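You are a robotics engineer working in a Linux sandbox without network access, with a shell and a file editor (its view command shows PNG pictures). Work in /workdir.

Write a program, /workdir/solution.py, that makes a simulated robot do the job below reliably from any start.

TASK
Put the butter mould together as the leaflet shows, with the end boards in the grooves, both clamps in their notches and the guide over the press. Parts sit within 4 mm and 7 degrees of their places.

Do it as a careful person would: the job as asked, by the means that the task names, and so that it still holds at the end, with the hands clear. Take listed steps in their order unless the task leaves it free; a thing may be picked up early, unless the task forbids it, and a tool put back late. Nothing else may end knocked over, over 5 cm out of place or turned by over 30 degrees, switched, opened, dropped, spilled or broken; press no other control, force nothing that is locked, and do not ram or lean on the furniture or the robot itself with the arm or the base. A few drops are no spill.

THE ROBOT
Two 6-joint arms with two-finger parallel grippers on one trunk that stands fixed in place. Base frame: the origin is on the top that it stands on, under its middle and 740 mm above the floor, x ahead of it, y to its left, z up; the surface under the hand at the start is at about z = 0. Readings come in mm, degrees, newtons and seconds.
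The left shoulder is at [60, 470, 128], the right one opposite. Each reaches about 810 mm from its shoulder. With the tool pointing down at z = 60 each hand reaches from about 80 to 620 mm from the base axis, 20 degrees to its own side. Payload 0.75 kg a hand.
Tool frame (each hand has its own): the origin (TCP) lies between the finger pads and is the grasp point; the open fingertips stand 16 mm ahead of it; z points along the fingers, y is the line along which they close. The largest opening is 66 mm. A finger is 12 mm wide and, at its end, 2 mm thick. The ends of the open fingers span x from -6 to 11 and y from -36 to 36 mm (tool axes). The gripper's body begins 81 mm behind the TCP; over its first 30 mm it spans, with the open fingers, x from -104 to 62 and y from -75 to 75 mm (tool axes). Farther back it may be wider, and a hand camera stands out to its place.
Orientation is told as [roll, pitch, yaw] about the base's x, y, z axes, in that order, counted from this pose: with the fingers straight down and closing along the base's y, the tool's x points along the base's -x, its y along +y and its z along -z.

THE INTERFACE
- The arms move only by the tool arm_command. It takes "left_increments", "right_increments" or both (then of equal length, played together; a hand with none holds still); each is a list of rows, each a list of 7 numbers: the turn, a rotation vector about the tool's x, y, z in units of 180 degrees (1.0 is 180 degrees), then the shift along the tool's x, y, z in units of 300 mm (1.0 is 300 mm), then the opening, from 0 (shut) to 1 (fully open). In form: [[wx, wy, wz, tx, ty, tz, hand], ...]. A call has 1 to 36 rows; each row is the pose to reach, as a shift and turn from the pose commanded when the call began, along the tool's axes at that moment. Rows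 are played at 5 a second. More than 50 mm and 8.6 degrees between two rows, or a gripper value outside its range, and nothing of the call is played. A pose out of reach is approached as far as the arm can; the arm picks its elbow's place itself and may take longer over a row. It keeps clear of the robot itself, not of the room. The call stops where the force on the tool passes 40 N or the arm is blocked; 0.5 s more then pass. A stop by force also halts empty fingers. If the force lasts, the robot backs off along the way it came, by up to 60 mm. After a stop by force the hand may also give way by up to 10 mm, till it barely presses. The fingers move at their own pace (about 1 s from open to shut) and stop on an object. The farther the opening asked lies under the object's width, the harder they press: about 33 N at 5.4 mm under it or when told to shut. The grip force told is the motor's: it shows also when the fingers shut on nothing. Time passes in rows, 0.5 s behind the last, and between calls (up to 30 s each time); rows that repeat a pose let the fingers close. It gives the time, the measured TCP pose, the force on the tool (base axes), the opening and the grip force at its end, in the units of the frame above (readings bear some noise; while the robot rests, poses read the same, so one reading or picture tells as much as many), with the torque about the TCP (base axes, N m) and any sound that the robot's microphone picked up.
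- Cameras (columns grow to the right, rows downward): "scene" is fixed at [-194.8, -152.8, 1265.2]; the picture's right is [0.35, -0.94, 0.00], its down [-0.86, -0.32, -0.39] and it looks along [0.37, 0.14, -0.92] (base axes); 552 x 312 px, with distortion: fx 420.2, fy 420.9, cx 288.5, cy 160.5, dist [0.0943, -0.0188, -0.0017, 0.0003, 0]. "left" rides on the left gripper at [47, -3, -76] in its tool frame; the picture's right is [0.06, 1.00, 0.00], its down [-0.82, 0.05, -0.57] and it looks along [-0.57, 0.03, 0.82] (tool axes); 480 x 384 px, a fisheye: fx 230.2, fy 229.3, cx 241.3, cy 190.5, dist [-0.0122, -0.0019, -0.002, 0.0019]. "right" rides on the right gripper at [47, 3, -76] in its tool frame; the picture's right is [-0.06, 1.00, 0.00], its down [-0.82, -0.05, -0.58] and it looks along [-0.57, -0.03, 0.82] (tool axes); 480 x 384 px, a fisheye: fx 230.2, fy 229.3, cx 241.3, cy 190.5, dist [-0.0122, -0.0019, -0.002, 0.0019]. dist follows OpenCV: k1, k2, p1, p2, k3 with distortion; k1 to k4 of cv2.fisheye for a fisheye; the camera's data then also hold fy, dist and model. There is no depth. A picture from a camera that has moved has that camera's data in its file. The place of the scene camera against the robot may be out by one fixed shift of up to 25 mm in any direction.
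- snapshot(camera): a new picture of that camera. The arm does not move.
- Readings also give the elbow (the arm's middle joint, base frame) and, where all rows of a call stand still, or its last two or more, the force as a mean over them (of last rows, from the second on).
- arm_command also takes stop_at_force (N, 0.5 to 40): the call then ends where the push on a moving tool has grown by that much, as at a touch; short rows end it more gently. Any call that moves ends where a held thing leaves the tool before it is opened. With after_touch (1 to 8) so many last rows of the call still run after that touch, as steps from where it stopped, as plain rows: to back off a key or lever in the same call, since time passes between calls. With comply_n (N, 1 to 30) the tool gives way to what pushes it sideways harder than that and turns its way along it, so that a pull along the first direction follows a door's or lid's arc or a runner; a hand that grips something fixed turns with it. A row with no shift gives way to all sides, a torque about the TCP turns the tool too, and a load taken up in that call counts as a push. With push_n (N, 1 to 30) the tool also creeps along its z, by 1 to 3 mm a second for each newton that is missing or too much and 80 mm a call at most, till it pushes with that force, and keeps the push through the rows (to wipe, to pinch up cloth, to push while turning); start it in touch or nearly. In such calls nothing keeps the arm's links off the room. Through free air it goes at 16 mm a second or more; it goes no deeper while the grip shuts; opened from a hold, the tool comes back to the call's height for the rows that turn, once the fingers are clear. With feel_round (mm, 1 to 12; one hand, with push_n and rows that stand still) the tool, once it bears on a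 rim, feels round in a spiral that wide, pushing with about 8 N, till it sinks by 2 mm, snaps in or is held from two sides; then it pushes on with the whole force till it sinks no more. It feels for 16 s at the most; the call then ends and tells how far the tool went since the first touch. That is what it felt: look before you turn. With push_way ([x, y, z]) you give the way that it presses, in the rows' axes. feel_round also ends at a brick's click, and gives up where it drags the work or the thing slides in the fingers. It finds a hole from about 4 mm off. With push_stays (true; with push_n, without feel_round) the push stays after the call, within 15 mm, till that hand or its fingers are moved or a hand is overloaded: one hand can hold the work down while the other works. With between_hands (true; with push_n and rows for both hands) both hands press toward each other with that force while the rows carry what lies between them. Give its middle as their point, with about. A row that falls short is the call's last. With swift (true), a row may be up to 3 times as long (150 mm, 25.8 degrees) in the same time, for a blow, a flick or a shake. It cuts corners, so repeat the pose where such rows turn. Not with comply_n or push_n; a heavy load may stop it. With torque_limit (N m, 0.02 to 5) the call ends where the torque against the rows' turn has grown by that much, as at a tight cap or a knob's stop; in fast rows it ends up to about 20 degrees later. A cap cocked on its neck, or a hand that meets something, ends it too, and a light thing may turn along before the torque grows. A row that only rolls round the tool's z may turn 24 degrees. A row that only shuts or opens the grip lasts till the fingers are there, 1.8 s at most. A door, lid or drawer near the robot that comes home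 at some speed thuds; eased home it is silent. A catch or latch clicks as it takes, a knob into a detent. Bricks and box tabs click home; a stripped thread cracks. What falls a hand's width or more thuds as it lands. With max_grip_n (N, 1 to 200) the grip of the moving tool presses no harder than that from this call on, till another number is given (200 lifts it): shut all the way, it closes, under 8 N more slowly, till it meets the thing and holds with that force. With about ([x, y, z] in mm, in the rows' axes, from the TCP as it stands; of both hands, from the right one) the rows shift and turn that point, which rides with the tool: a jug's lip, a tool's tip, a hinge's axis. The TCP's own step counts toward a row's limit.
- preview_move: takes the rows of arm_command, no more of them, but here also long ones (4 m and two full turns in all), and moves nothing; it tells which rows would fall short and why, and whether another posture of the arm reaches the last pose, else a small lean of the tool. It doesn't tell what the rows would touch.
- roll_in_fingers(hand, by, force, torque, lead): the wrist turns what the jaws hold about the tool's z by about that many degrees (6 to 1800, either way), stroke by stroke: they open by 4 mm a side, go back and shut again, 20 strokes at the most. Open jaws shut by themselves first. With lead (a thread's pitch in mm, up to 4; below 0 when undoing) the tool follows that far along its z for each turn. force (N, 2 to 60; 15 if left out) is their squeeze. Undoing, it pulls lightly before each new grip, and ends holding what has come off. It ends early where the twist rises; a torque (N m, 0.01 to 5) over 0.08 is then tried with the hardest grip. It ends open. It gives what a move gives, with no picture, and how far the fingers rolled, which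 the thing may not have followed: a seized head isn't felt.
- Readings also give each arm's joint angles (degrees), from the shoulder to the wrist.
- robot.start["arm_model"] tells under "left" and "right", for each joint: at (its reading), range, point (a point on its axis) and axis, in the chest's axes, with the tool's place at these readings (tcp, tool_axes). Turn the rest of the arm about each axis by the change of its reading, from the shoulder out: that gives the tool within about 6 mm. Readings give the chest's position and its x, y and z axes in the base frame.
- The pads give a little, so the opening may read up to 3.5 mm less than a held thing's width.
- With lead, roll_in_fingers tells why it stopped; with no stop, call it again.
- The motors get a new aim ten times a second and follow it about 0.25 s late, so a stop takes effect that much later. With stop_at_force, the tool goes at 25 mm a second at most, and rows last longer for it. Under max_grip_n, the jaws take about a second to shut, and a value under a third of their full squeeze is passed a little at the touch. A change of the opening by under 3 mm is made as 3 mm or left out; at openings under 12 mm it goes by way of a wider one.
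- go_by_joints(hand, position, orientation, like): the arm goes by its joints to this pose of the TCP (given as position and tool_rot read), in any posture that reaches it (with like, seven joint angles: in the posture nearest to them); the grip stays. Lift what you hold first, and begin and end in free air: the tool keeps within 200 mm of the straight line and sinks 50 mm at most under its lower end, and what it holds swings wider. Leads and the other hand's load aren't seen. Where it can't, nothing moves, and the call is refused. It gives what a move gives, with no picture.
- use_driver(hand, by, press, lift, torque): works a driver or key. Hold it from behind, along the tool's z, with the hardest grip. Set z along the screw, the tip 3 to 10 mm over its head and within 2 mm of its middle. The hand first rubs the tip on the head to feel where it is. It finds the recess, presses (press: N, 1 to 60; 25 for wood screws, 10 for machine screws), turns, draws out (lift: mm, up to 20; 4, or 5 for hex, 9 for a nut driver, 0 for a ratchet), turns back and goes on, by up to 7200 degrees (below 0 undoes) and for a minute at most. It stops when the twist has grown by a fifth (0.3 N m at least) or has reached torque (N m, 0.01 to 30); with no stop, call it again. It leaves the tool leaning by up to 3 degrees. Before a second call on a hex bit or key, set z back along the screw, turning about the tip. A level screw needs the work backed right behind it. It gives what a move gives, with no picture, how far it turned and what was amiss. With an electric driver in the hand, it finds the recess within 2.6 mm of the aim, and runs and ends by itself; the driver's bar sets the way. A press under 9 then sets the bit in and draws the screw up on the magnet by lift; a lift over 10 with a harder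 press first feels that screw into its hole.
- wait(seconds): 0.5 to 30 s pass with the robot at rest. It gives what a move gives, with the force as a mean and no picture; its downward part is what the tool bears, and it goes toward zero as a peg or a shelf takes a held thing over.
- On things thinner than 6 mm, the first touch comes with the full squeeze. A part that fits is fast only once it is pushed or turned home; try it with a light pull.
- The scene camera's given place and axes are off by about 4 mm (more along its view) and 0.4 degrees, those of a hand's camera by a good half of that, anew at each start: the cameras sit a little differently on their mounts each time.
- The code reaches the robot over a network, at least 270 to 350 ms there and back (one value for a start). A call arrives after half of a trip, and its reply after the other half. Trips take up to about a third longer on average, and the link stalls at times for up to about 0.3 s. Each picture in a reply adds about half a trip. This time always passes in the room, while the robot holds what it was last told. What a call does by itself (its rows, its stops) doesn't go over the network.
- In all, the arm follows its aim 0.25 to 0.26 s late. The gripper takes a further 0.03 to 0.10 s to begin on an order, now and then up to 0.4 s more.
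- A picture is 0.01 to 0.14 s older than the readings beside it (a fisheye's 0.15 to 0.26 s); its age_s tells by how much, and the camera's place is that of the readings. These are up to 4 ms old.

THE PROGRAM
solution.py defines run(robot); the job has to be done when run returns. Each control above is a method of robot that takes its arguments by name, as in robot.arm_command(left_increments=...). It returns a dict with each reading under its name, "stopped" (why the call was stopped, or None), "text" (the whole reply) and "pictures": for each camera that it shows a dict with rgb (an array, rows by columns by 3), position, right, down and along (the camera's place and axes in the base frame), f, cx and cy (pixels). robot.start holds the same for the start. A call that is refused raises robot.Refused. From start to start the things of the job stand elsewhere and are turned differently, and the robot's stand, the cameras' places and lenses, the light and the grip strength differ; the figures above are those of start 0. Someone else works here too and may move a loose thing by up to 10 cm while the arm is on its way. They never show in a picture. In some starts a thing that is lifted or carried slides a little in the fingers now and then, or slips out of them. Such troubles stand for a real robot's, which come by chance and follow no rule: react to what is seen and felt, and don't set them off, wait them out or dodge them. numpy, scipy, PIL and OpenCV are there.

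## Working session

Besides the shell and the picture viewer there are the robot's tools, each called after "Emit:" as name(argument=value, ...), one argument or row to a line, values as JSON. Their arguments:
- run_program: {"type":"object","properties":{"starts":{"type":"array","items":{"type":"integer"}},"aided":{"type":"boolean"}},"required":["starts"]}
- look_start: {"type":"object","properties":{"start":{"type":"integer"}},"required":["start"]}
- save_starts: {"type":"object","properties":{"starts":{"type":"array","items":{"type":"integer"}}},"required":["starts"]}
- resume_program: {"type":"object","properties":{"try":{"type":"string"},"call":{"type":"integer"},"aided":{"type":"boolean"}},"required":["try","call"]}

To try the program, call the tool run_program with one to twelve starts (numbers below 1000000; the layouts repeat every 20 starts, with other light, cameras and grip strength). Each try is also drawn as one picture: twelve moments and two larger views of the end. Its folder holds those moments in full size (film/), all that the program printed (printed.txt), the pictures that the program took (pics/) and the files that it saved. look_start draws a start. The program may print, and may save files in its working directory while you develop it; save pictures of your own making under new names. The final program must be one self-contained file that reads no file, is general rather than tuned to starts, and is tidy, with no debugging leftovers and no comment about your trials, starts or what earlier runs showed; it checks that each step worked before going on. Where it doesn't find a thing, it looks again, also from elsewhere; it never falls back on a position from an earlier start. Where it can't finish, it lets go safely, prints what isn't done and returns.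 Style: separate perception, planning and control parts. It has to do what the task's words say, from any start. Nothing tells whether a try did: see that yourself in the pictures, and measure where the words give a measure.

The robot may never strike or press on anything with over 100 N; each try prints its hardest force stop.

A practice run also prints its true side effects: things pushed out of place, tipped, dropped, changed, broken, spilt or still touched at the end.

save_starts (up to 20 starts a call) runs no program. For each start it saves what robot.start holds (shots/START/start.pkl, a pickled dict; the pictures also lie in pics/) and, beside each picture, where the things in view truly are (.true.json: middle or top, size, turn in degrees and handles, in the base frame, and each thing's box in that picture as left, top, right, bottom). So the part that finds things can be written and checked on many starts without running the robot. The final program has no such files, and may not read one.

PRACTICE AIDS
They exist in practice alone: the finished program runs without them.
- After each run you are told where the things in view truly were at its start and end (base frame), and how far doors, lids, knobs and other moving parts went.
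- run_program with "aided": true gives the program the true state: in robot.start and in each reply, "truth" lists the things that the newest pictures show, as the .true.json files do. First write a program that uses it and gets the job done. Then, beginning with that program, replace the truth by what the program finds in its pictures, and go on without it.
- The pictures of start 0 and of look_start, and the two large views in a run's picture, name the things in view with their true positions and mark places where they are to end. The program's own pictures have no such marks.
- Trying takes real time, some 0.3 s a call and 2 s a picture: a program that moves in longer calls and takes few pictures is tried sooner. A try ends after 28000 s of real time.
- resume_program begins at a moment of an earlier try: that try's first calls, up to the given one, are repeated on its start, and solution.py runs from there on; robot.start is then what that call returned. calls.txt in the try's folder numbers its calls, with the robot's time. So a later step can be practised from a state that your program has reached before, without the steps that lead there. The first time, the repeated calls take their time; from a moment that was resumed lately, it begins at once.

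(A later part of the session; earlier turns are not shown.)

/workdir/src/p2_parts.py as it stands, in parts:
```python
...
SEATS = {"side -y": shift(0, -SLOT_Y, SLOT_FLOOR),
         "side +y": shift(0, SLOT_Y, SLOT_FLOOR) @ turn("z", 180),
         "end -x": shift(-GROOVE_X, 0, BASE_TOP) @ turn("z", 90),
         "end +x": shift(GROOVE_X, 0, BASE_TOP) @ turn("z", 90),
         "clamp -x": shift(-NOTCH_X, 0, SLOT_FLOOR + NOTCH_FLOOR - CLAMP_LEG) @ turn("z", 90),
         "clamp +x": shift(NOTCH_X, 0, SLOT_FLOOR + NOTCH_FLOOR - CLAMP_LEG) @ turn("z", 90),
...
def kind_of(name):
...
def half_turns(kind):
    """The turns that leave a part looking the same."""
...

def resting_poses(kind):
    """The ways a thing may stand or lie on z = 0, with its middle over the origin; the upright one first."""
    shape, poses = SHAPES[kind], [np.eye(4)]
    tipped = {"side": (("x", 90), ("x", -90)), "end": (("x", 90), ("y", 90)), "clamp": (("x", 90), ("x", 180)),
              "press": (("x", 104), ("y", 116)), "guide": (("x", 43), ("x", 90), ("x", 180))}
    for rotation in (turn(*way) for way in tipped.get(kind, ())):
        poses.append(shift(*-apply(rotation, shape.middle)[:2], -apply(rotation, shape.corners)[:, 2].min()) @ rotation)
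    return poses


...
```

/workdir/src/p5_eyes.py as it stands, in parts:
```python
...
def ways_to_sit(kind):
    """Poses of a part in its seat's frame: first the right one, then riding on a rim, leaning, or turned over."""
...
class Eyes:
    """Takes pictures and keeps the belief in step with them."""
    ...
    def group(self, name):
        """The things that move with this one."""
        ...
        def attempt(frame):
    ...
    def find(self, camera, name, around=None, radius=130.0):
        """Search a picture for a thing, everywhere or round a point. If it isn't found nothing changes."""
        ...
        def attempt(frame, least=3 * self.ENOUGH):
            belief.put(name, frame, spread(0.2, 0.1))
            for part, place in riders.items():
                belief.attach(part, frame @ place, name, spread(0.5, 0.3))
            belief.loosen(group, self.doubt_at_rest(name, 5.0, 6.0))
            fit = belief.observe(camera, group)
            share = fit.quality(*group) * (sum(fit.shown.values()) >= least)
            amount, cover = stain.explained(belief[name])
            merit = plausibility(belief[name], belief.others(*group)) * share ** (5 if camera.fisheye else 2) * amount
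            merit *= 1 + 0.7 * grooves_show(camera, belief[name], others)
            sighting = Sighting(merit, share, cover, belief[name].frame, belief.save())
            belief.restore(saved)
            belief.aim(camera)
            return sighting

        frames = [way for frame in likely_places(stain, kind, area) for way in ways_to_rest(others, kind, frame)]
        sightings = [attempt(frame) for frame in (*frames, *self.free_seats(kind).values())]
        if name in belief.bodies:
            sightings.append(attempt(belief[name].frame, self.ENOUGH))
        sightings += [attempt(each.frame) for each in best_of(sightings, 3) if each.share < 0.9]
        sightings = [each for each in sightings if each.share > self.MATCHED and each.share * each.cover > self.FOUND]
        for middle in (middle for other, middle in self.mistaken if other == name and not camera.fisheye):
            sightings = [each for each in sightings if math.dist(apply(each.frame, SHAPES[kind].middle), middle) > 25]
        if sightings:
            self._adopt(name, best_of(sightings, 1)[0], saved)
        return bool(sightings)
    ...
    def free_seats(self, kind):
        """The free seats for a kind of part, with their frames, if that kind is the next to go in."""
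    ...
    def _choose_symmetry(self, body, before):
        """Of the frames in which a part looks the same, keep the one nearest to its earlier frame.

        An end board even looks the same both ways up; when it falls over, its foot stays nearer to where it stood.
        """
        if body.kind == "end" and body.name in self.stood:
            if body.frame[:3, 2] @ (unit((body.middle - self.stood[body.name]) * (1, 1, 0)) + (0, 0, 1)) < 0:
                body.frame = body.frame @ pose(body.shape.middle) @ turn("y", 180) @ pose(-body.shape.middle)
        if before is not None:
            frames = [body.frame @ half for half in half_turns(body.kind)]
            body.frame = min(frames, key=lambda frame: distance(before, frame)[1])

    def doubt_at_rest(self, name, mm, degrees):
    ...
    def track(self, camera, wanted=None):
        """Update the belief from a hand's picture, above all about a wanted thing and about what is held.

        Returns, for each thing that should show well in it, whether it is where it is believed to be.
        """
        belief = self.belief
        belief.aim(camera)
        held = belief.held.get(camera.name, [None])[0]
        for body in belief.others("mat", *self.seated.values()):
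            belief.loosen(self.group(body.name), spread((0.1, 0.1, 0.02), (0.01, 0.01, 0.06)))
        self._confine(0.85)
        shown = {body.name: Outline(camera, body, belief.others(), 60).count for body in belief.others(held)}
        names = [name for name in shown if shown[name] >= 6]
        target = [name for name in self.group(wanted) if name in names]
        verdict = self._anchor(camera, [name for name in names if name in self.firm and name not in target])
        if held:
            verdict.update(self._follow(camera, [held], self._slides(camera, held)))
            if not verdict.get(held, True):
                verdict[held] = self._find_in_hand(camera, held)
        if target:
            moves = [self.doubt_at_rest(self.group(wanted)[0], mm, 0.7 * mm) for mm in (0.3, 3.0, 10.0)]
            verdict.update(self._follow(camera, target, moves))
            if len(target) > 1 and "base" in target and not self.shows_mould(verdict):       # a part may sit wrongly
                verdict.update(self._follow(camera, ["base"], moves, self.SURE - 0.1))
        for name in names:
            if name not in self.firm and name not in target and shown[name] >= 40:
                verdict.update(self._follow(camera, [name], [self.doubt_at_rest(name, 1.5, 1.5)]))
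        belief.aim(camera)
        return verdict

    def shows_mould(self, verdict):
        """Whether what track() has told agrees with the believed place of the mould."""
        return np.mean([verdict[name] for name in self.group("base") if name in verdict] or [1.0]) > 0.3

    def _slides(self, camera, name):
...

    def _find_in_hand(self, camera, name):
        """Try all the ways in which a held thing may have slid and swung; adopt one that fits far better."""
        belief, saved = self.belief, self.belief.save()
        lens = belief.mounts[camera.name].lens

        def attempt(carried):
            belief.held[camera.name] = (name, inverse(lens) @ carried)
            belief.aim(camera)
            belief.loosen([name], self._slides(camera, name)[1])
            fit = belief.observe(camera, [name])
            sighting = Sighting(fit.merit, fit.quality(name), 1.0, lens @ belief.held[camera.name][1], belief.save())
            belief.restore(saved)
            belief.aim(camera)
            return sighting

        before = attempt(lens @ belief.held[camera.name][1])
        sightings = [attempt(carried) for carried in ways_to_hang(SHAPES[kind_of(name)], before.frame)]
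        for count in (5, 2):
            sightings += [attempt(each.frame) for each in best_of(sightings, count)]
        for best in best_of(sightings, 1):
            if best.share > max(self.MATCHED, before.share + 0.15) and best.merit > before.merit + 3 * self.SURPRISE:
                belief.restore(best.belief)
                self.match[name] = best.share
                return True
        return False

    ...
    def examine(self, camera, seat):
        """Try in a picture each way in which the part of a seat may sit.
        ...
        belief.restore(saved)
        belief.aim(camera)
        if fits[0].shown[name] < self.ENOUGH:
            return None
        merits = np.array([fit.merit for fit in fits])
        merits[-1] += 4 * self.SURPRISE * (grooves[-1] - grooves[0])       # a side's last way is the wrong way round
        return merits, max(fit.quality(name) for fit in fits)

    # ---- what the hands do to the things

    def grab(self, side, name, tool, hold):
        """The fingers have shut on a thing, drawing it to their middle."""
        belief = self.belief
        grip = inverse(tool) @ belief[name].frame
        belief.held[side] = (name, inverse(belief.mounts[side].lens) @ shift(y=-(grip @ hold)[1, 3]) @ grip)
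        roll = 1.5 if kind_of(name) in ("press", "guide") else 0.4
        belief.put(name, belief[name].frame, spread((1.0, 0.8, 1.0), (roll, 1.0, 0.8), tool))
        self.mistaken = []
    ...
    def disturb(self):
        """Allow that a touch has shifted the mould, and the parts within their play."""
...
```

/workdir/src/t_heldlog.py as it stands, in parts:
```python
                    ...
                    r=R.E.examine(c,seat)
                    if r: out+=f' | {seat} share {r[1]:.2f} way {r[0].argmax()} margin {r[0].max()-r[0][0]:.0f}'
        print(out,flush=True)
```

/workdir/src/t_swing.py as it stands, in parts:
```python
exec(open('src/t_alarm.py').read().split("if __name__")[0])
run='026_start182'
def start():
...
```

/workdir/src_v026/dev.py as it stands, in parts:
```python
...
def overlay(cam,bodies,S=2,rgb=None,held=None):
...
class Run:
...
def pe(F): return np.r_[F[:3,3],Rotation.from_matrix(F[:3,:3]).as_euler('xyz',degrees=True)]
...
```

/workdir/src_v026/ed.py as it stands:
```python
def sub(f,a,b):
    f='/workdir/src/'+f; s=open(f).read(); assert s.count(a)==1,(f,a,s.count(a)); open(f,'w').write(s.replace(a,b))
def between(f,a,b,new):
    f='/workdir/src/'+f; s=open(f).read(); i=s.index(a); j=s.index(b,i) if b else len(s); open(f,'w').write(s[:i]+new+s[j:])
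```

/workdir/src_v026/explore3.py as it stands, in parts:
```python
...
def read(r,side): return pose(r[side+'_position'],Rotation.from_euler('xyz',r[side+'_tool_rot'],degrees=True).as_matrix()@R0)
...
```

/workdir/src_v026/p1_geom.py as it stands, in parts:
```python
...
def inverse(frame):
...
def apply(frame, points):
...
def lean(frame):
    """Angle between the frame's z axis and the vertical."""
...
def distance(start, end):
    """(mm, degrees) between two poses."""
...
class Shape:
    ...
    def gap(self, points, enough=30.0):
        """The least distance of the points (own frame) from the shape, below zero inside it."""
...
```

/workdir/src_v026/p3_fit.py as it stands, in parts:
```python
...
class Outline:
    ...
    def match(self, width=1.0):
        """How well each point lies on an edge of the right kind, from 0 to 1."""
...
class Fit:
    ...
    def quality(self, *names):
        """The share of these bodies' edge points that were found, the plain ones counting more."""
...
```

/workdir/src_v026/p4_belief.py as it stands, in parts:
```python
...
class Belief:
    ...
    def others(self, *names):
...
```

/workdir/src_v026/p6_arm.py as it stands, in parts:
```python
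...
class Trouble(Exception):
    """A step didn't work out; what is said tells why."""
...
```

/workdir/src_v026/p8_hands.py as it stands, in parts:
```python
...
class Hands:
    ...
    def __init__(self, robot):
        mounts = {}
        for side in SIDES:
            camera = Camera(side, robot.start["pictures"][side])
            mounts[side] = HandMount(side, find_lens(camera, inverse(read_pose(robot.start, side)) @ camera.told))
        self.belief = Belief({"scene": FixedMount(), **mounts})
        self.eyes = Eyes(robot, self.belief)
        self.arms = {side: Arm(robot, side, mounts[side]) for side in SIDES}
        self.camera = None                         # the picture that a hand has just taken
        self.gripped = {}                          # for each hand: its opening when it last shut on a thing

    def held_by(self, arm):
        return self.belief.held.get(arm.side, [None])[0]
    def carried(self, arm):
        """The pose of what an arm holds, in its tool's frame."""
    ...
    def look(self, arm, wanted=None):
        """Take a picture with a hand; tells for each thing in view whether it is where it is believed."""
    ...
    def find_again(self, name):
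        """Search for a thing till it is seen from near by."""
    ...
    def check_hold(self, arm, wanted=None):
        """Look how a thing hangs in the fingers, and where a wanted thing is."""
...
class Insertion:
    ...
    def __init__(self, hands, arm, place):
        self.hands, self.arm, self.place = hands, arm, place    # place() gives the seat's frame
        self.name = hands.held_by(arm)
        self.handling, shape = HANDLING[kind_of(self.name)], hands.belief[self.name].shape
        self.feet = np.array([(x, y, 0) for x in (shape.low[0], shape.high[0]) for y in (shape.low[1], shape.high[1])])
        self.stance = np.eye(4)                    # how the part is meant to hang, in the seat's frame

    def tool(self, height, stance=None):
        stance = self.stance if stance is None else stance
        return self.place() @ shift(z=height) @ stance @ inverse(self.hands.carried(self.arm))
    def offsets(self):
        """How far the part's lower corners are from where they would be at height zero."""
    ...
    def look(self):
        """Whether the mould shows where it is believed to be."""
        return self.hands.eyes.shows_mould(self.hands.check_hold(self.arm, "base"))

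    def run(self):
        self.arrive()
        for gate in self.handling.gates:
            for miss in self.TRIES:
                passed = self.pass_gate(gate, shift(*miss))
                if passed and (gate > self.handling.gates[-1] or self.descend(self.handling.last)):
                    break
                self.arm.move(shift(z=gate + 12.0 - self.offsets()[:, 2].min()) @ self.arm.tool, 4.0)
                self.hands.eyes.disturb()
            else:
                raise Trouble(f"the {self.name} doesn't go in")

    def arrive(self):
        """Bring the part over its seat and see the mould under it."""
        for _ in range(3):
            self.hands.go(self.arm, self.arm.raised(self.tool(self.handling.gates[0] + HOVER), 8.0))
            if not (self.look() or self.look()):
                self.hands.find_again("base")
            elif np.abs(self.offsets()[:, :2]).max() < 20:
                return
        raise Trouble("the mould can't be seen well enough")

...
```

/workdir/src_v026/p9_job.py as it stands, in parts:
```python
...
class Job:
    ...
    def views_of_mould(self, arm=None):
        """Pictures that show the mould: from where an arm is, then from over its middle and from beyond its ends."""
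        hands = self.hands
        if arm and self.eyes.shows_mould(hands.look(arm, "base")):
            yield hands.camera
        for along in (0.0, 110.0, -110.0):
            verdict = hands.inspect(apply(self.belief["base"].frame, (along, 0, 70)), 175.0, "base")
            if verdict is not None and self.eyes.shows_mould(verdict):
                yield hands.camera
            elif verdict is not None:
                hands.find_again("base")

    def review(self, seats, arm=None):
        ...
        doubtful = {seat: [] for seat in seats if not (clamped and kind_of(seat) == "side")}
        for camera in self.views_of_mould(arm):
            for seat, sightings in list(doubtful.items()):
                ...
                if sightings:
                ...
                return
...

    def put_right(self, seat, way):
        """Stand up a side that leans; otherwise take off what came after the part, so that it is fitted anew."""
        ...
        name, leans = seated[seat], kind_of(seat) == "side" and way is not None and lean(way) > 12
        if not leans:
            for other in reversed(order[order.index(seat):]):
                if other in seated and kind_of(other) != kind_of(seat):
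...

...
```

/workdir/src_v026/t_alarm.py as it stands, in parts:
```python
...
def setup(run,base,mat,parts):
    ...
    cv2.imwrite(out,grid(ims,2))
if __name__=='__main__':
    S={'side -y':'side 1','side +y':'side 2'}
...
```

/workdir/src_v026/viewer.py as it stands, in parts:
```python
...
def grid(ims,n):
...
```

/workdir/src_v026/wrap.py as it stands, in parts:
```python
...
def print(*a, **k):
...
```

View /workdir/view/a.png

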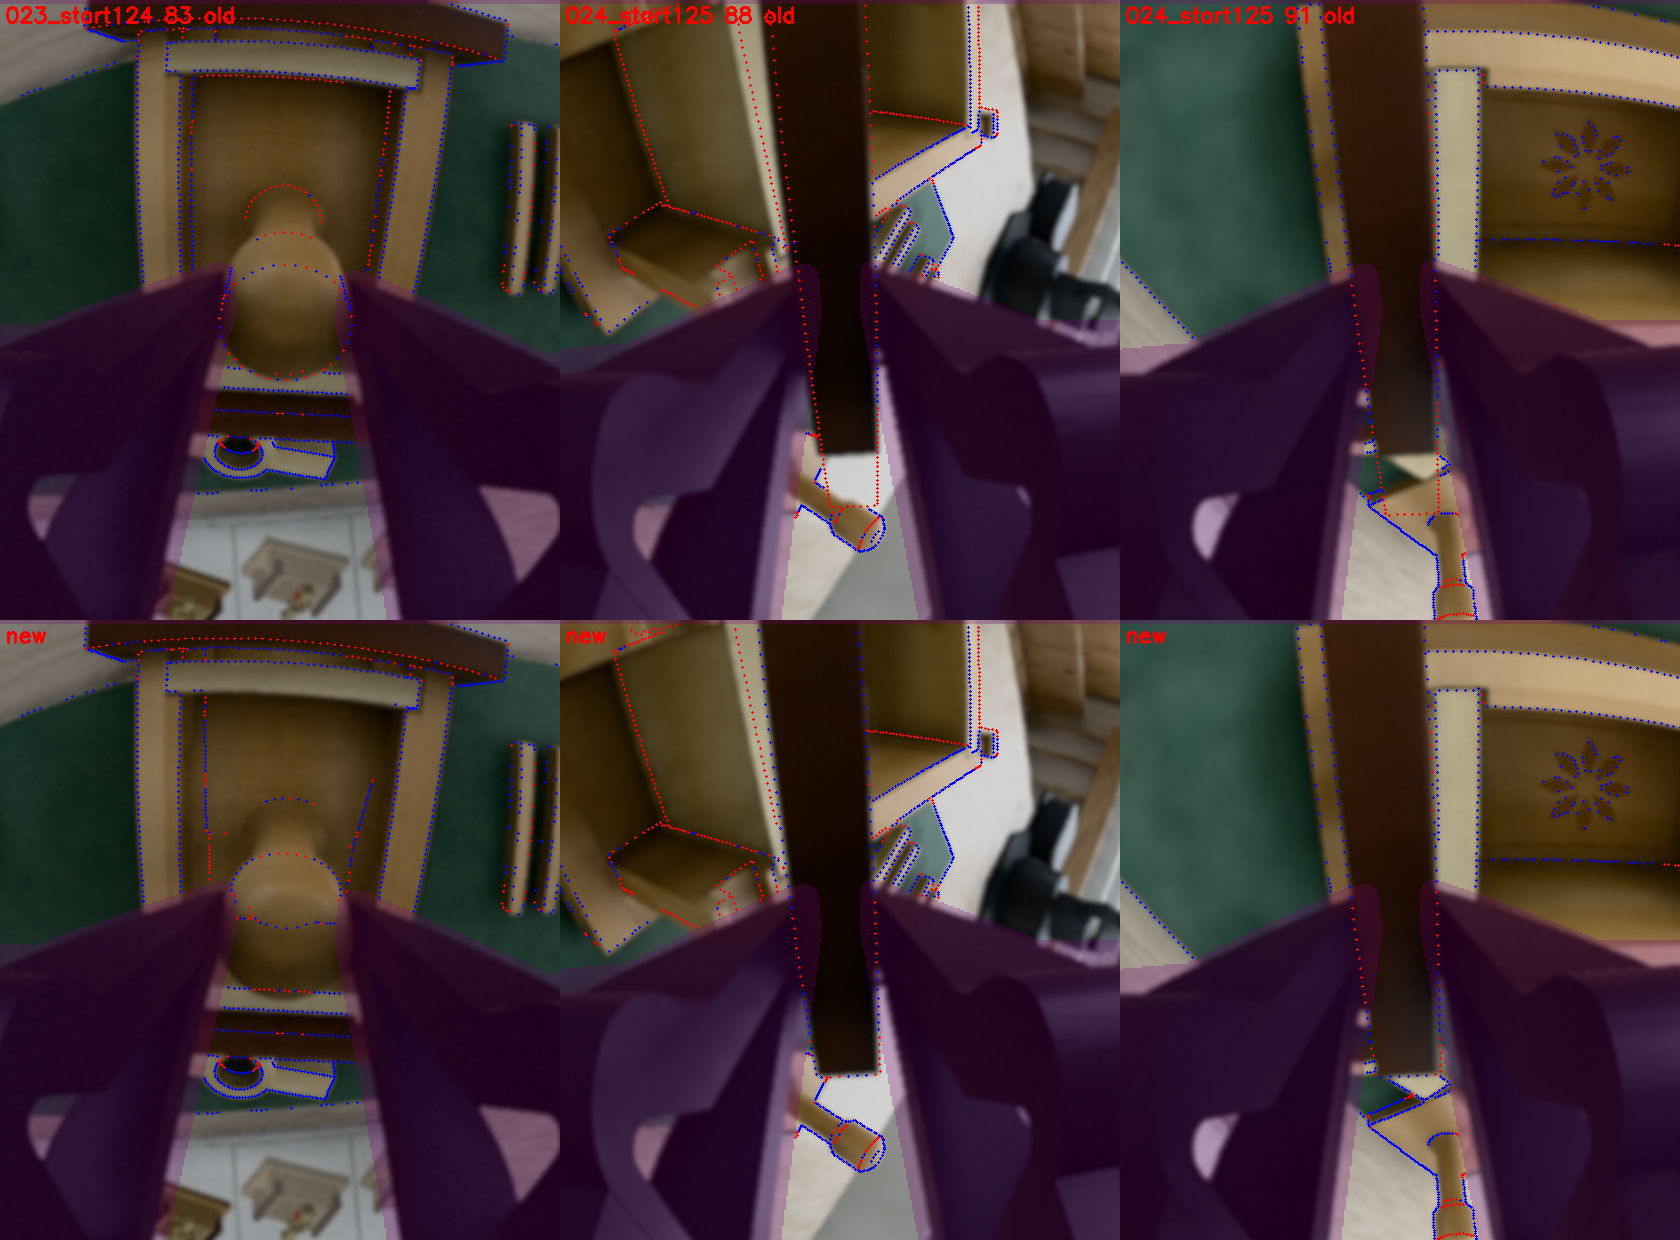

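```bash
cd /workdir; export OMP_NUM_THREADS=1; grep -n "def gap" -A14 src/p1_geom.py; python3 - <<'EOF'
exec(open('src/ed.py').read())
sub('p5_eyes.py','''            if not verdict.get(held, True):
''','''            if not verdict.get(held, True) and self._hangs_free(held):
''')
sub('p5_eyes.py','''    def _find_in_hand(self, camera, name):
''','''    def _hangs_free(self, name):
        points = apply(self.belief[name].frame, self.belief[name].shape.skin)
        return all(body.shape.gap(apply(inverse(body.frame), points)) > 5.0 for body in self.belief.others(name))

    def _find_in_hand(self, camera, name):
''')
sub('p5_eyes.py','''            share = fit.quality(*group) * (sum(fit.shown.values()) >= least)
''','''            share = max(fit.quality(*parts) * (sum(map(fit.shown.get, parts)) >= least) for parts in (group, [name]))
''')
sub('p5_eyes.py','''    # ---- what the hands do to the things
''','''    def upset(self, camera, seat):
        """Whether a picture shows that the side of a seat leans or has gone."""
        sighting = self.examine(camera, seat)
        if sighting is None:
            return False
        merits, share = sighting
        leaning = max(merit for merit, way in zip(merits, ways_to_sit("side")) if lean(way) > 12)
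        return share < self.PRESENT or leaning > merits[0] + 2 * self.SURPRISE

    # ---- what the hands do to the things
''')
sub('p8_hands.py','''        self.stance = np.eye(4)                    # how the part is meant to hang, in the seat's frame
''','''        self.stance = np.eye(4)                    # how the part is meant to hang, in the seat's frame
        self.taken = hands.carried(arm)            # how it hung in the fingers at first
        self.verdict = {}                          # what the last look has told
''')
sub('p8_hands.py','''        return self.hands.eyes.shows_mould(self.hands.check_hold(self.arm, "base"))

''','''        self.verdict = self.hands.check_hold(self.arm, "base")
        if max(distance(self.taken, self.hands.carried(self.arm))) > 24.0:
            raise Trouble(f"the {self.name} has swung in the fingers")
        return self.hands.eyes.shows_mould(self.verdict)

    def check_sides(self):
        """Give up if the last look shows a side knocked askew, unless that has been a false alarm before."""
        hands = self.hands
        for seat, name in hands.eyes.seated.items():
            if kind_of(seat) == "side" and not self.verdict.get(name, True) and seat not in hands.suspected:
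                if hands.eyes.upset(hands.camera, seat):
                    hands.suspected.add(seat)
                    raise Trouble(f"the {name} no longer stands upright")

''')
sub('p8_hands.py','''                self.hands.eyes.disturb()
            else:
''','''                self.hands.eyes.disturb()
                self.look()
                self.check_sides()
            else:
''')
sub('p8_hands.py','''            if not (self.look() or self.look()):
                self.hands.find_again("base")
            elif np.abs(self.offsets()[:, :2]).max() < 20:
                return
''','''            if not (self.look() or self.look()):
                self.hands.find_again("base")
            elif np.abs(self.offsets()[:, :2]).max() < 20:
                return self.check_sides()
''')
sub('p8_hands.py','''        self.gripped = {}                          # for each hand: its opening when it last shut on a thing
''','''        self.gripped = {}                          # for each hand: its opening when it last shut on a thing
        self.suspected = set()                     # seats that were reported as upset and have not been put right
''')
sub('p9_job.py','''            if verdict is not None and self.eyes.shows_mould(verdict):
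                yield hands.camera
            elif verdict is not None:
                hands.find_again("base")
''','''            if verdict is not None and not self.eyes.shows_mould(verdict):
                hands.find_again("base")
            if verdict is not None and hands.camera is not None:
                yield hands.camera
''')
sub('p9_job.py','''        if not leans:
            for other''','''        self.hands.suspected.discard(seat)
        if not leans:
            for other''')
EOF
cat > src/t_topple.py <<'EOF'
exec(open('src/t_alarm.py').read().split("if __name__")[0])
run='026_start182'
B,E,cam=setup(run,(238,2,35),(306,-8,-96),{'side -y':'side 2','side +y':'side 1','end -x':'end 1'})
ims=[]
for n in (263,266,271,273,276,279,283,288):
    c=cam(n); v=E.track(c,'base'); ok=E.shows_mould(v); print(n,{k:bool(x) for k,x in v.items()},'q%.2f'%E.match['base'],pe(B['base'].frame))
    if not ok:
        t=time.process_time(); ok=E.find(c,'base',B['base'].middle,130.); print('   find',ok,'q%.2f'%E.match['base'],pe(B['base'].frame),'%.0fs'%(time.process_time()-t))
    if ok:
        for seat in E.seated:
            r=E.examine(c,seat); print('    ',seat,(r[0],round(r[1],2)) if r else None)
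    ims.append(lab(overlay(c,B.others(),1),n))
cv2.imwrite('view/a.png',grid(ims,4))
EOF
python3 src/t_topple.py
```

```text
204:    def gap(self, points, enough=30.0):
205-        """The least distance of the points (own frame) from the shape, below zero inside it."""
206-        points = points[((points > self.low - enough) & (points < self.high + enough)).all(1)]
207-        if not len(points):
208-            return enough
209-        outside = self.planes[:, :3] @ points.T + self.planes[:, 3:]
210-        return min(float(np.maximum.reduceat(outside, self.first_plane).min()), enough)
211-
212-    def cast(self, origin, rays):
213-        """For rays from a point (own frame): distance to the first hit, its normal and material."""
214-        depth = np.full(len(rays), np.inf)
215-        normal, material = np.zeros((len(rays), 3)), np.zeros(len(rays), int)
216-        bounds = (np.array([self.low, self.high])[:, None] - origin) / np.where(rays == 0, 1e-12, rays)
217-        near = np.flatnonzero(np.maximum(bounds.min(0).max(1), 0) <= bounds.max(0).min(1))
218-        if len(near):
263 {'mat': True, 'base': True, 'side 2': False, 'side 1': False, 'end 1': False} q0.72 [237.8   3.1  11.   -0.    0.1  34.3]
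   find True q0.73 [237.9   2.5  10.8   0.1   0.2  34.8] 4s
     side -y (array([-25.1, -24.9, -27.1, -26.4, -23. , -12.6, -30. ]), np.float64(0.53))
     side +y (array([-28.9, -18.9, -21.7, -28.2, -26.3,   6.1, -35.3]), np.float64(0.84))
     end -x (array([ 5.7, -4.3, -3.8, -4.6, -6. ]), np.float64(0.96))
266 {'mat': True, 'base': True, 'side 2': False, 'side 1': False, 'end 1': True} q0.55 [238.    4.   11.1   0.1   0.3  34.8]
     side -y (array([-31.7, -31.4, -37.8, -37.3, -30.5, -35.2, -12.1]), np.float64(0.41))
     side +y (array([-22.1, -28.8, -27.3, -28.5, -26. ,   7.8, -33.8]), np.float64(0.9))
     end -x (array([ 3.1, -2. , -7. , -6.1, -9. ]), np.float64(0.88))
271 {'mat': True, 'base': True, 'side 2': False, 'side 1': False, 'end 1': False} q0.76 [238.    3.6  11.    0.3   0.2  34.9]
   find False q0.76 [238.    3.6  11.    0.3   0.2  34.9] 4s
273 {'mat': True, 'base': True, 'side 2': False, 'side 1': False, 'end 1': False} q0.95 [237.9   1.9  11.1   0.3   0.2  34.9]
   find True q0.95 [237.5   1.5  10.8   0.    0.1  35. ] 3s
     side -y (array([-29. , -29.5, -24.4, -26.1, -22.8, -40.4, -15. ]), np.float64(0.33))
     side +y (array([-13.7, -22. , -25.7, -18.9, -26. ,   9.8, -19.6]), np.float64(0.93))
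     end -x (array([  3.1,  -6. ,  -8. ,  -9.7, -12.5]), np.float64(0.83))
276 {'mat': True, 'base': True, 'side 2': False, 'side 1': False, 'end 1': False} q0.77 [237.6   2.8  10.7   0.2  -0.   35.2]
   find False q0.77 [237.6   2.8  10.7   0.2  -0.   35.2] 5s
279 {'mat': True, 'base': False, 'side 2': False, 'side 1': False, 'end 1': False} q0.57 [237.6   2.8  10.7   0.2  -0.   35.2]
   find False q0.57 [237.6   2.8  10.7   0.2  -0.   35.2] 3s
283 {'mat': True, 'base': True, 'side 2': False, 'side 1': False, 'end 1': False} q0.76 [237.5   2.9  10.7   0.3  -0.1  35.3]
   find False q0.76 [237.5   2.9  10.7   0.3  -0.1  35.3] 4s
288 {'mat': True, 'base': False, 'side 2': False, 'end 1': True} q0.57 [237.1   3.2  10.7   0.3  -0.1  34.7]
     side -y (array([ -7.1, -12.2,  -8. ,  -6. ,  -7. ,  -6.4, -23.2]), np.float64(0.47))
     side +y None
     end -x (array([ 4.3, -3.4, -5.8, -4.7, -5.3]), np.float64(1.0))
```

View /workdir/view/a.png

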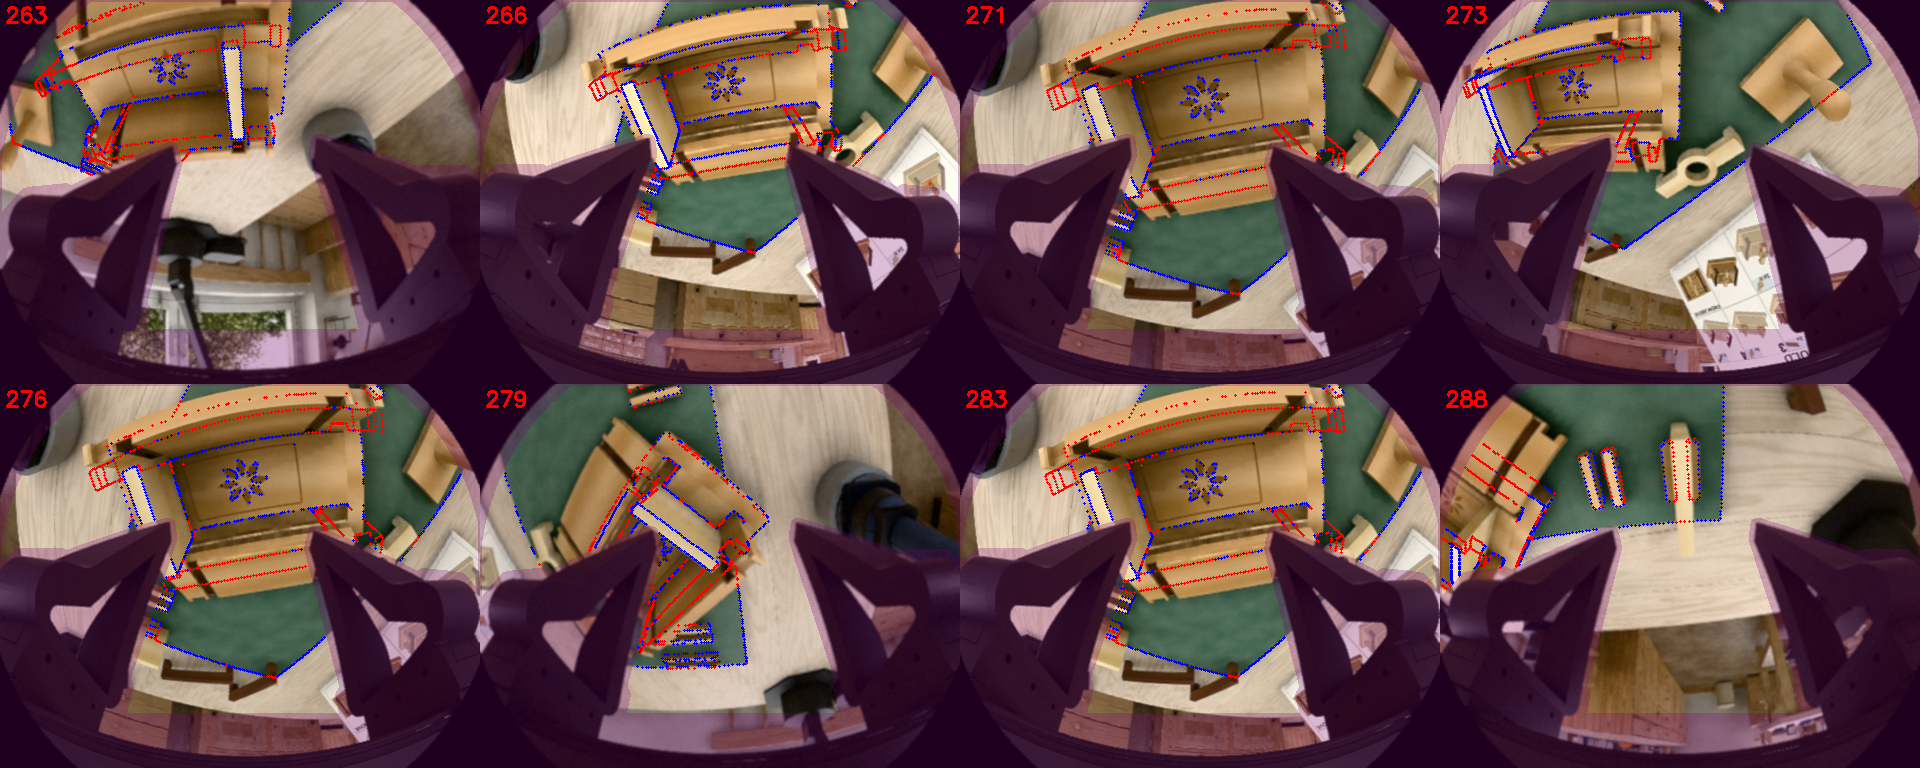

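```bash
cd /workdir; export OMP_NUM_THREADS=1; python3 - <<'EOF'
exec(open('src/ed.py').read())
sub('p5_eyes.py','''            share = max(fit.quality(*parts) * (sum(map(fit.shown.get, parts)) >= least) for parts in (group, [name]))
''','''            share = fit.quality(*group) * (sum(fit.shown.values()) >= least)
''')
sub('p5_eyes.py','''        sightings = [attempt(frame) for frame in (*frames, *self.free_seats(kind).values())]
''','''        if riders:
            frames = [nearest_half_turn(kind, frame, belief[name].frame) for frame in frames]
        sightings = [attempt(frame) for frame in (*frames, *self.free_seats(kind).values())]
''')
sub('p5_eyes.py','''            frames = [body.frame @ half for half in half_turns(body.kind)]
            body.frame = min(frames, key=lambda frame: distance(before, frame)[1])
''','''            body.frame = nearest_half_turn(body.kind, body.frame, before)
''')
sub('p2_parts.py','''def resting_poses(kind):
''','''def nearest_half_turn(kind, frame, other):
    """Of the frames in which a part looks the same, the one that is turned least from another frame."""
    return min((frame @ half for half in half_turns(kind)), key=lambda each: distance(other, each)[1])


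def resting_poses(kind):
''')
sub('p5_eyes.py','''        return np.mean([verdict[name] for name in self.group("base") if name in verdict] or [1.0]) > 0.3
''','''        matches = [verdict[name] for name in self.group("base") if name in verdict]
        return bool(verdict.get("base")) or np.mean(matches or [1.0]) > 0.3
''')
EOF
grep -h "examined" runs/019*/trace.txt runs/02[0-4]*/trace.txt | awk '{k=$1; q=$(NF-2); sub("q","",q); if(q>0){n[k]++; if(q<0.55) lo[k]++; if(q<0.62) m[k]++}} END{for(k in n) print k,n[k],lo[k]+0,m[k]+0}'; grep "examined" runs/019*/trace.txt runs/02[0-4]*/trace.txt | grep -E "q0\.([1-4].|5[0-4])" | cut -c1-100 | head -60
```

```text
end 381 1 1
side 614 5 5
guide: 118 0 0
press: 149 19 41
clamp 465 6 14
runs/019_start104/trace.txt:press: examined q0.53 margin 5
runs/019_start106/trace.txt:press: examined q0.52 margin 1
runs/019_start107/trace.txt:press: examined q0.53 margin -2
runs/020_start114/trace.txt:side 1: examined q0.41 margin 1
runs/020_start114/trace.txt:side 1: examined q0.47 margin 4
runs/020_start114/trace.txt:press: examined q0.42 margin -2
runs/020_start116/trace.txt:press: examined q0.52 margin 1
runs/020_start117/trace.txt:press: examined q0.53 margin 5
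runs/020_start117/trace.txt:press: examined q0.54 margin 2
runs/020_start118/trace.txt:side 1: examined q0.41 margin 0
runs/021_start134/trace.txt:press: examined q0.46 margin 1
runs/021_start135/trace.txt:press: examined q0.46 margin 2
runs/021_start138/trace.txt:press: examined q0.54 margin 3
runs/021_start140/trace.txt:press: examined q0.46 margin 2
runs/021_start141/trace.txt:side 1: examined q0.53 margin -2
runs/021_start141/trace.txt:side 1: examined q0.51 margin 2
runs/021_start142/trace.txt:clamp 2: examined q0.47 margin -6
runs/021_start142/trace.txt:clamp 2: examined q0.46 margin 2
runs/021_start142/trace.txt:clamp 2: examined q0.49 margin -8
runs/021_start142/trace.txt:clamp 2: examined q0.42 margin -1
runs/021_start142/trace.txt:clamp 2: examined q0.48 margin -1
runs/021_start142/trace.txt:clamp 2: examined q0.46 margin 0
runs/021_start143/trace.txt:press: examined q0.54 margin 0
runs/023_start124/trace.txt:press: examined q0.48 margin 0
runs/023_start124/trace.txt:press: examined q0.52 margin 8
runs/023_start127/trace.txt:press: examined q0.53 margin 2
runs/023_start127/trace.txt:press: examined q0.53 margin 0
runs/023_start132/trace.txt:press: examined q0.48 margin 3
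runs/024_start124/trace.txt:press: examined q0.48 margin 1
runs/024_start131/trace.txt:press: examined q0.51 margin 2
```

```bash
cd /workdir; export OMP_NUM_THREADS=1; python3 - <<'EOF'
exec(open('src/ed.py').read())
sub('p5_eyes.py','''    def upset(self, camera, seat):
''','''    def present(self, seat, merits, share):
        """Whether what examine() has told shows a part at all; some of a side's long edges turn up by chance."""
        by_chance = kind_of(seat) == "side" and share < self.MATCHED and merits.max() < -6 * self.SURPRISE
        return share > self.PRESENT and not by_chance

    def upset(self, camera, seat):
''')
sub('p5_eyes.py','''        return share < self.PRESENT or leaning > merits[0] + 2 * self.SURPRISE
''','''        return not self.present(seat, merits, share) or leaning > merits[0] + 2 * self.SURPRISE
''')
between('p9_job.py','''        for camera in self.views_of_mould(arm):''','''    def put_right''','''
        def summed(seat):
            merits, share = sum(merits for merits, _ in doubtful[seat]), max(share for _, share in doubtful[seat])
            return merits, self.eyes.present(seat, merits, share)

        for camera in self.views_of_mould(arm):
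            for seat in list(doubtful):
                doubtful[seat] += filter(None, [self.eyes.examine(camera, seat)])
                if doubtful[seat]:
                    merits, present = summed(seat)
                    if present and merits[0] > merits[1:].max() + Eyes.SURPRISE:
                        del doubtful[seat]
            if not doubtful:
                return
        for seat in (seat for seat in SEATS if len(doubtful.get(seat, ())) >= 2):
            merits, present = summed(seat)
            if not present or merits.max() > merits[0] + Eyes.SURPRISE * (5 if kind_of(seat) == "side" else 2):
                self.put_right(seat, ways_to_sit(kind_of(seat))[merits.argmax()] if present else None)
                raise Trouble(f"the part in the seat {seat} didn't sit right")

''')
EOF
cat > src/t_sidelog.py <<'EOF'
exec(open('src/dev.py').read())
import re
np.set_printoptions(precision=0)
for run in ('020_start114','020_start118','021_start141'):
    R=Run(run); v=None
    for line in open(f'runs/{run}/trace.txt'):
        m=re.match(r'  #\d+ v(\d+) ',line)
        if m: v=int(m.group(1))
        m=re.match(r'(side \d): examined q([\d.]+)',line)
        if m and 0<float(m.group(2))<0.7:
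            c=R.cam(v); R.E.seated=dict(R.views[v][3][2]); seat=[s for s,n in R.E.seated.items() if n==m.group(1)][0]
            print(run,v,seat,line.strip(),R.E.examine(c,seat))
EOF
python3 src/t_sidelog.py &
python3 - <<'EOF'
s=open('src/t_heldlog.py').read()
s=s.replace("if r: out+=f' | {seat} share {r[1]:.2f} way {r[0].argmax()} margin {r[0].max()-r[0][0]:.0f}'","if r: out+=f' | {seat} share {r[1]:.2f} best {r[0].max():.0f} lean {r[0][4:6].max()-r[0][0]:.0f} '+'UPSET'*int(R.E.upset(c,seat))")
open('src/t_heldlog.py','w').write(s)
EOF
python3 src/t_heldlog.py 0 > /tmp/h0.txt 2>&1; wait; echo
```

```text
020_start114 47 side +y side 1: examined q0.41 margin 1 (array([ -5.,  -8.,  -6.,  -8., -15., -14.,  -3.]), np.float64(0.41381494094558513))
020_start114 48 side +y side 1: examined q0.47 margin 4 (array([ -8., -12., -11., -13., -16., -18.,  -6.]), np.float64(0.48403572594734684))
020_start114 100 side +y side 1: examined q0.67 margin 9 (array([ -1., -17., -10., -14., -25., -28.,  -6.]), np.float64(0.6725119180935544))
020_start118 63 side +y side 1: examined q0.41 margin 0 (array([-16., -16., -18., -23., -21., -19., -13.]), np.float64(0.41126215103530006))
020_start118 64 side +y side 1: examined q0.69 margin -5 (array([ -9.,  -9.,  -7.,  -4., -10., -17.,  -6.]), np.float64(0.6897602278917295))
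021_start141 28 side +y side 1: examined q0.53 margin -2 (array([-15., -22., -17., -18., -21., -33., -12.]), np.float64(0.5275337884096422))
021_start141 31 side +y side 1: examined q0.69 margin 1 (array([ -1.,  -3.,  -3.,  -4.,  -3., -16.,  -3.]), np.float64(0.687447301768579))
021_start141 41 side +y side 1: examined q0.51 margin 2 (array([-14., -18., -19., -16., -21., -20., -18.]), np.float64(0.5140005945784961))
```

```bash
cd /workdir; export OMP_NUM_THREADS=1; python3 src/t_heldlog.py 1 > /tmp/h1.txt 2>&1;  cat /tmp/h0.txt /tmp/h1.txt | sort | grep -E "UPSET|lean [3-9] |best -[1-9][0-9]|moved \[ ?[1-9][0-9]|Error" | cut -c1-190
```

```text
019_start104 v34 [pass_gate] end 1 q0.96 moved [0.8 0.5] 1s | side +y share 0.80 best -8 lean 9 UPSET
020_start112 v63 [pass_gate] end 2 q0.90 moved [0.1 0.1] 1s | side +y share 0.70 best -10 lean -11 
020_start119 v135 [sink False] end 2 q0.85 moved [0.1 0.2] 1s | side +y share 0.78 best 8 lean 3 
020_start119 v164 [sink False] end 2 q0.87 moved [0.1 0.3] 1s | side +y share 0.79 best 10 lean 5 
020_start119 v170 [sink False] end 2 q0.85 moved [0.6 0.4] 1s | side +y share 0.80 best 8 lean 4 
021_start139 v49 [pass_gate] end 2 q0.91 moved [0.1 0. ] 1s | side +y share 0.64 best -10 lean -9 
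021_start141 v21 [take] end 1 q0.56 moved [0.5 0.3] 1s | side +y share 0.58 best -13 lean -3 
021_start141 v22 [take] end 1 q0.56 moved [0.3 0.2] 1s | side +y share 0.59 best -13 lean -7 
021_start141 v23 [sink] end 1 q0.48 moved [0. 0.] 1s | side +y share 0.51 best -17 lean -1 UPSET
021_start141 v24 [pass_gate] end 1 q0.65 moved [0.3 0.5] 1s | side +y share 0.56 best -16 lean -4 
021_start141 v25 [pass_gate] end 1 q0.62 moved [0.4 0.1] 1s | side +y share 0.58 best -14 lean -5 
021_start141 v26 [pass_gate] end 1 q0.72 moved [0.4 0.2] 1s | side +y share 0.61 best -14 lean -8 
021_start141 v35 [take] end 2 q0.67 moved [0.4 0.3] 2s | side +y share 0.57 best -12 lean -0 
021_start141 v36 [take] end 2 q0.68 moved [0.3 0.2] 2s | side +y share 0.58 best -12 lean -1 
021_start141 v37 [sink] end 2 q0.66 moved [0.5 0.3] 2s | side +y share 0.52 best -14 lean -6 
021_start141 v51 [pass_gate] clamp 1 q0.95 moved [0.2 0.1] 1s | side +y share 0.49 best -12 lean -9 
021_start142 v68 [sink] clamp 2 q0.86 moved [0.8 0.6] 1s | side +y share 0.71 best -11 lean -9 
024_start125 v114 [sink False] clamp 1 q0.76 moved [ 6.1 10.8] 1s | side +y share 0.74 best -4 lean 3 
024_start125 v88 [take] clamp 1 q0.73 moved [33.9  4.8] 5s
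024_start125 v91 [take] clamp 1 q0.72 moved [26.7  2.2] 5s
024_start125 v93 [pass_gate] clamp 1 q0.56 moved [1.2 3.6] 1s | side -y share 0.67 best -0 lean 3 
024_start128 v36 [take] end 1 q0.93 moved [0.3 0.1] 1s | side +y share 0.68 best -3 lean 28 UPSET
024_start128 v37 [take] end 1 q0.93 moved [0.  0.1] 1s | side +y share 0.62 best -4 lean 12 UPSET
024_start128 v38 [sink] end 1 q0.91 moved [0.2 0.1] 1s | side +y share 0.47 best -3 lean 6 UPSET
024_start128 v39 [pass_gate] end 1 q0.85 moved [0.1 0.1] 1s | side +y share 0.55 best -2 lean 6 UPSET
024_start128 v40 [pass_gate] end 1 q0.84 moved [0.1 0.1] 1s | side +y share 0.59 best -1 lean 4 
024_start128 v41 [pass_gate] end 1 q0.83 moved [0.2 0.1] 1s | side +y share 0.76 best -1 lean 4 
024_start138 v43 [take] end 2 q0.89 moved [0.1 0.1] 1s | side +y share 0.52 best -12 lean 7 UPSET
024_start138 v44 [take] end 2 q0.96 moved [0.3 0.1] 1s | side +y share 0.47 best -11 lean 9 UPSET
024_start138 v45 [take] end 2 q0.92 moved [0.1 0.1] 1s | side +y share 0.47 best -15 lean 18 UPSET
024_start138 v46 [sink] end 2 q0.93 moved [0.  0.1] 1s | side +y share 0.45 best -14 lean 10 UPSET
024_start138 v47 [pass_gate] end 2 q0.93 moved [0. 0.] 1s | side +y share 0.91 best 5 lean 26 UPSET
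024_start138 v48 [pass_gate] end 2 q0.93 moved [0.3 0.2] 1s | side +y share 0.91 best 6 lean 25 UPSET
024_start138 v49 [pass_gate] end 2 q0.88 moved [0. 0.] 1s | side +y share 0.93 best 6 lean 31 UPSET
024_start138 v50 [pass_gate] end 2 q0.92 moved [0.2 0.2] 1s | side +y share 0.93 best 7 lean 27 UPSET
```

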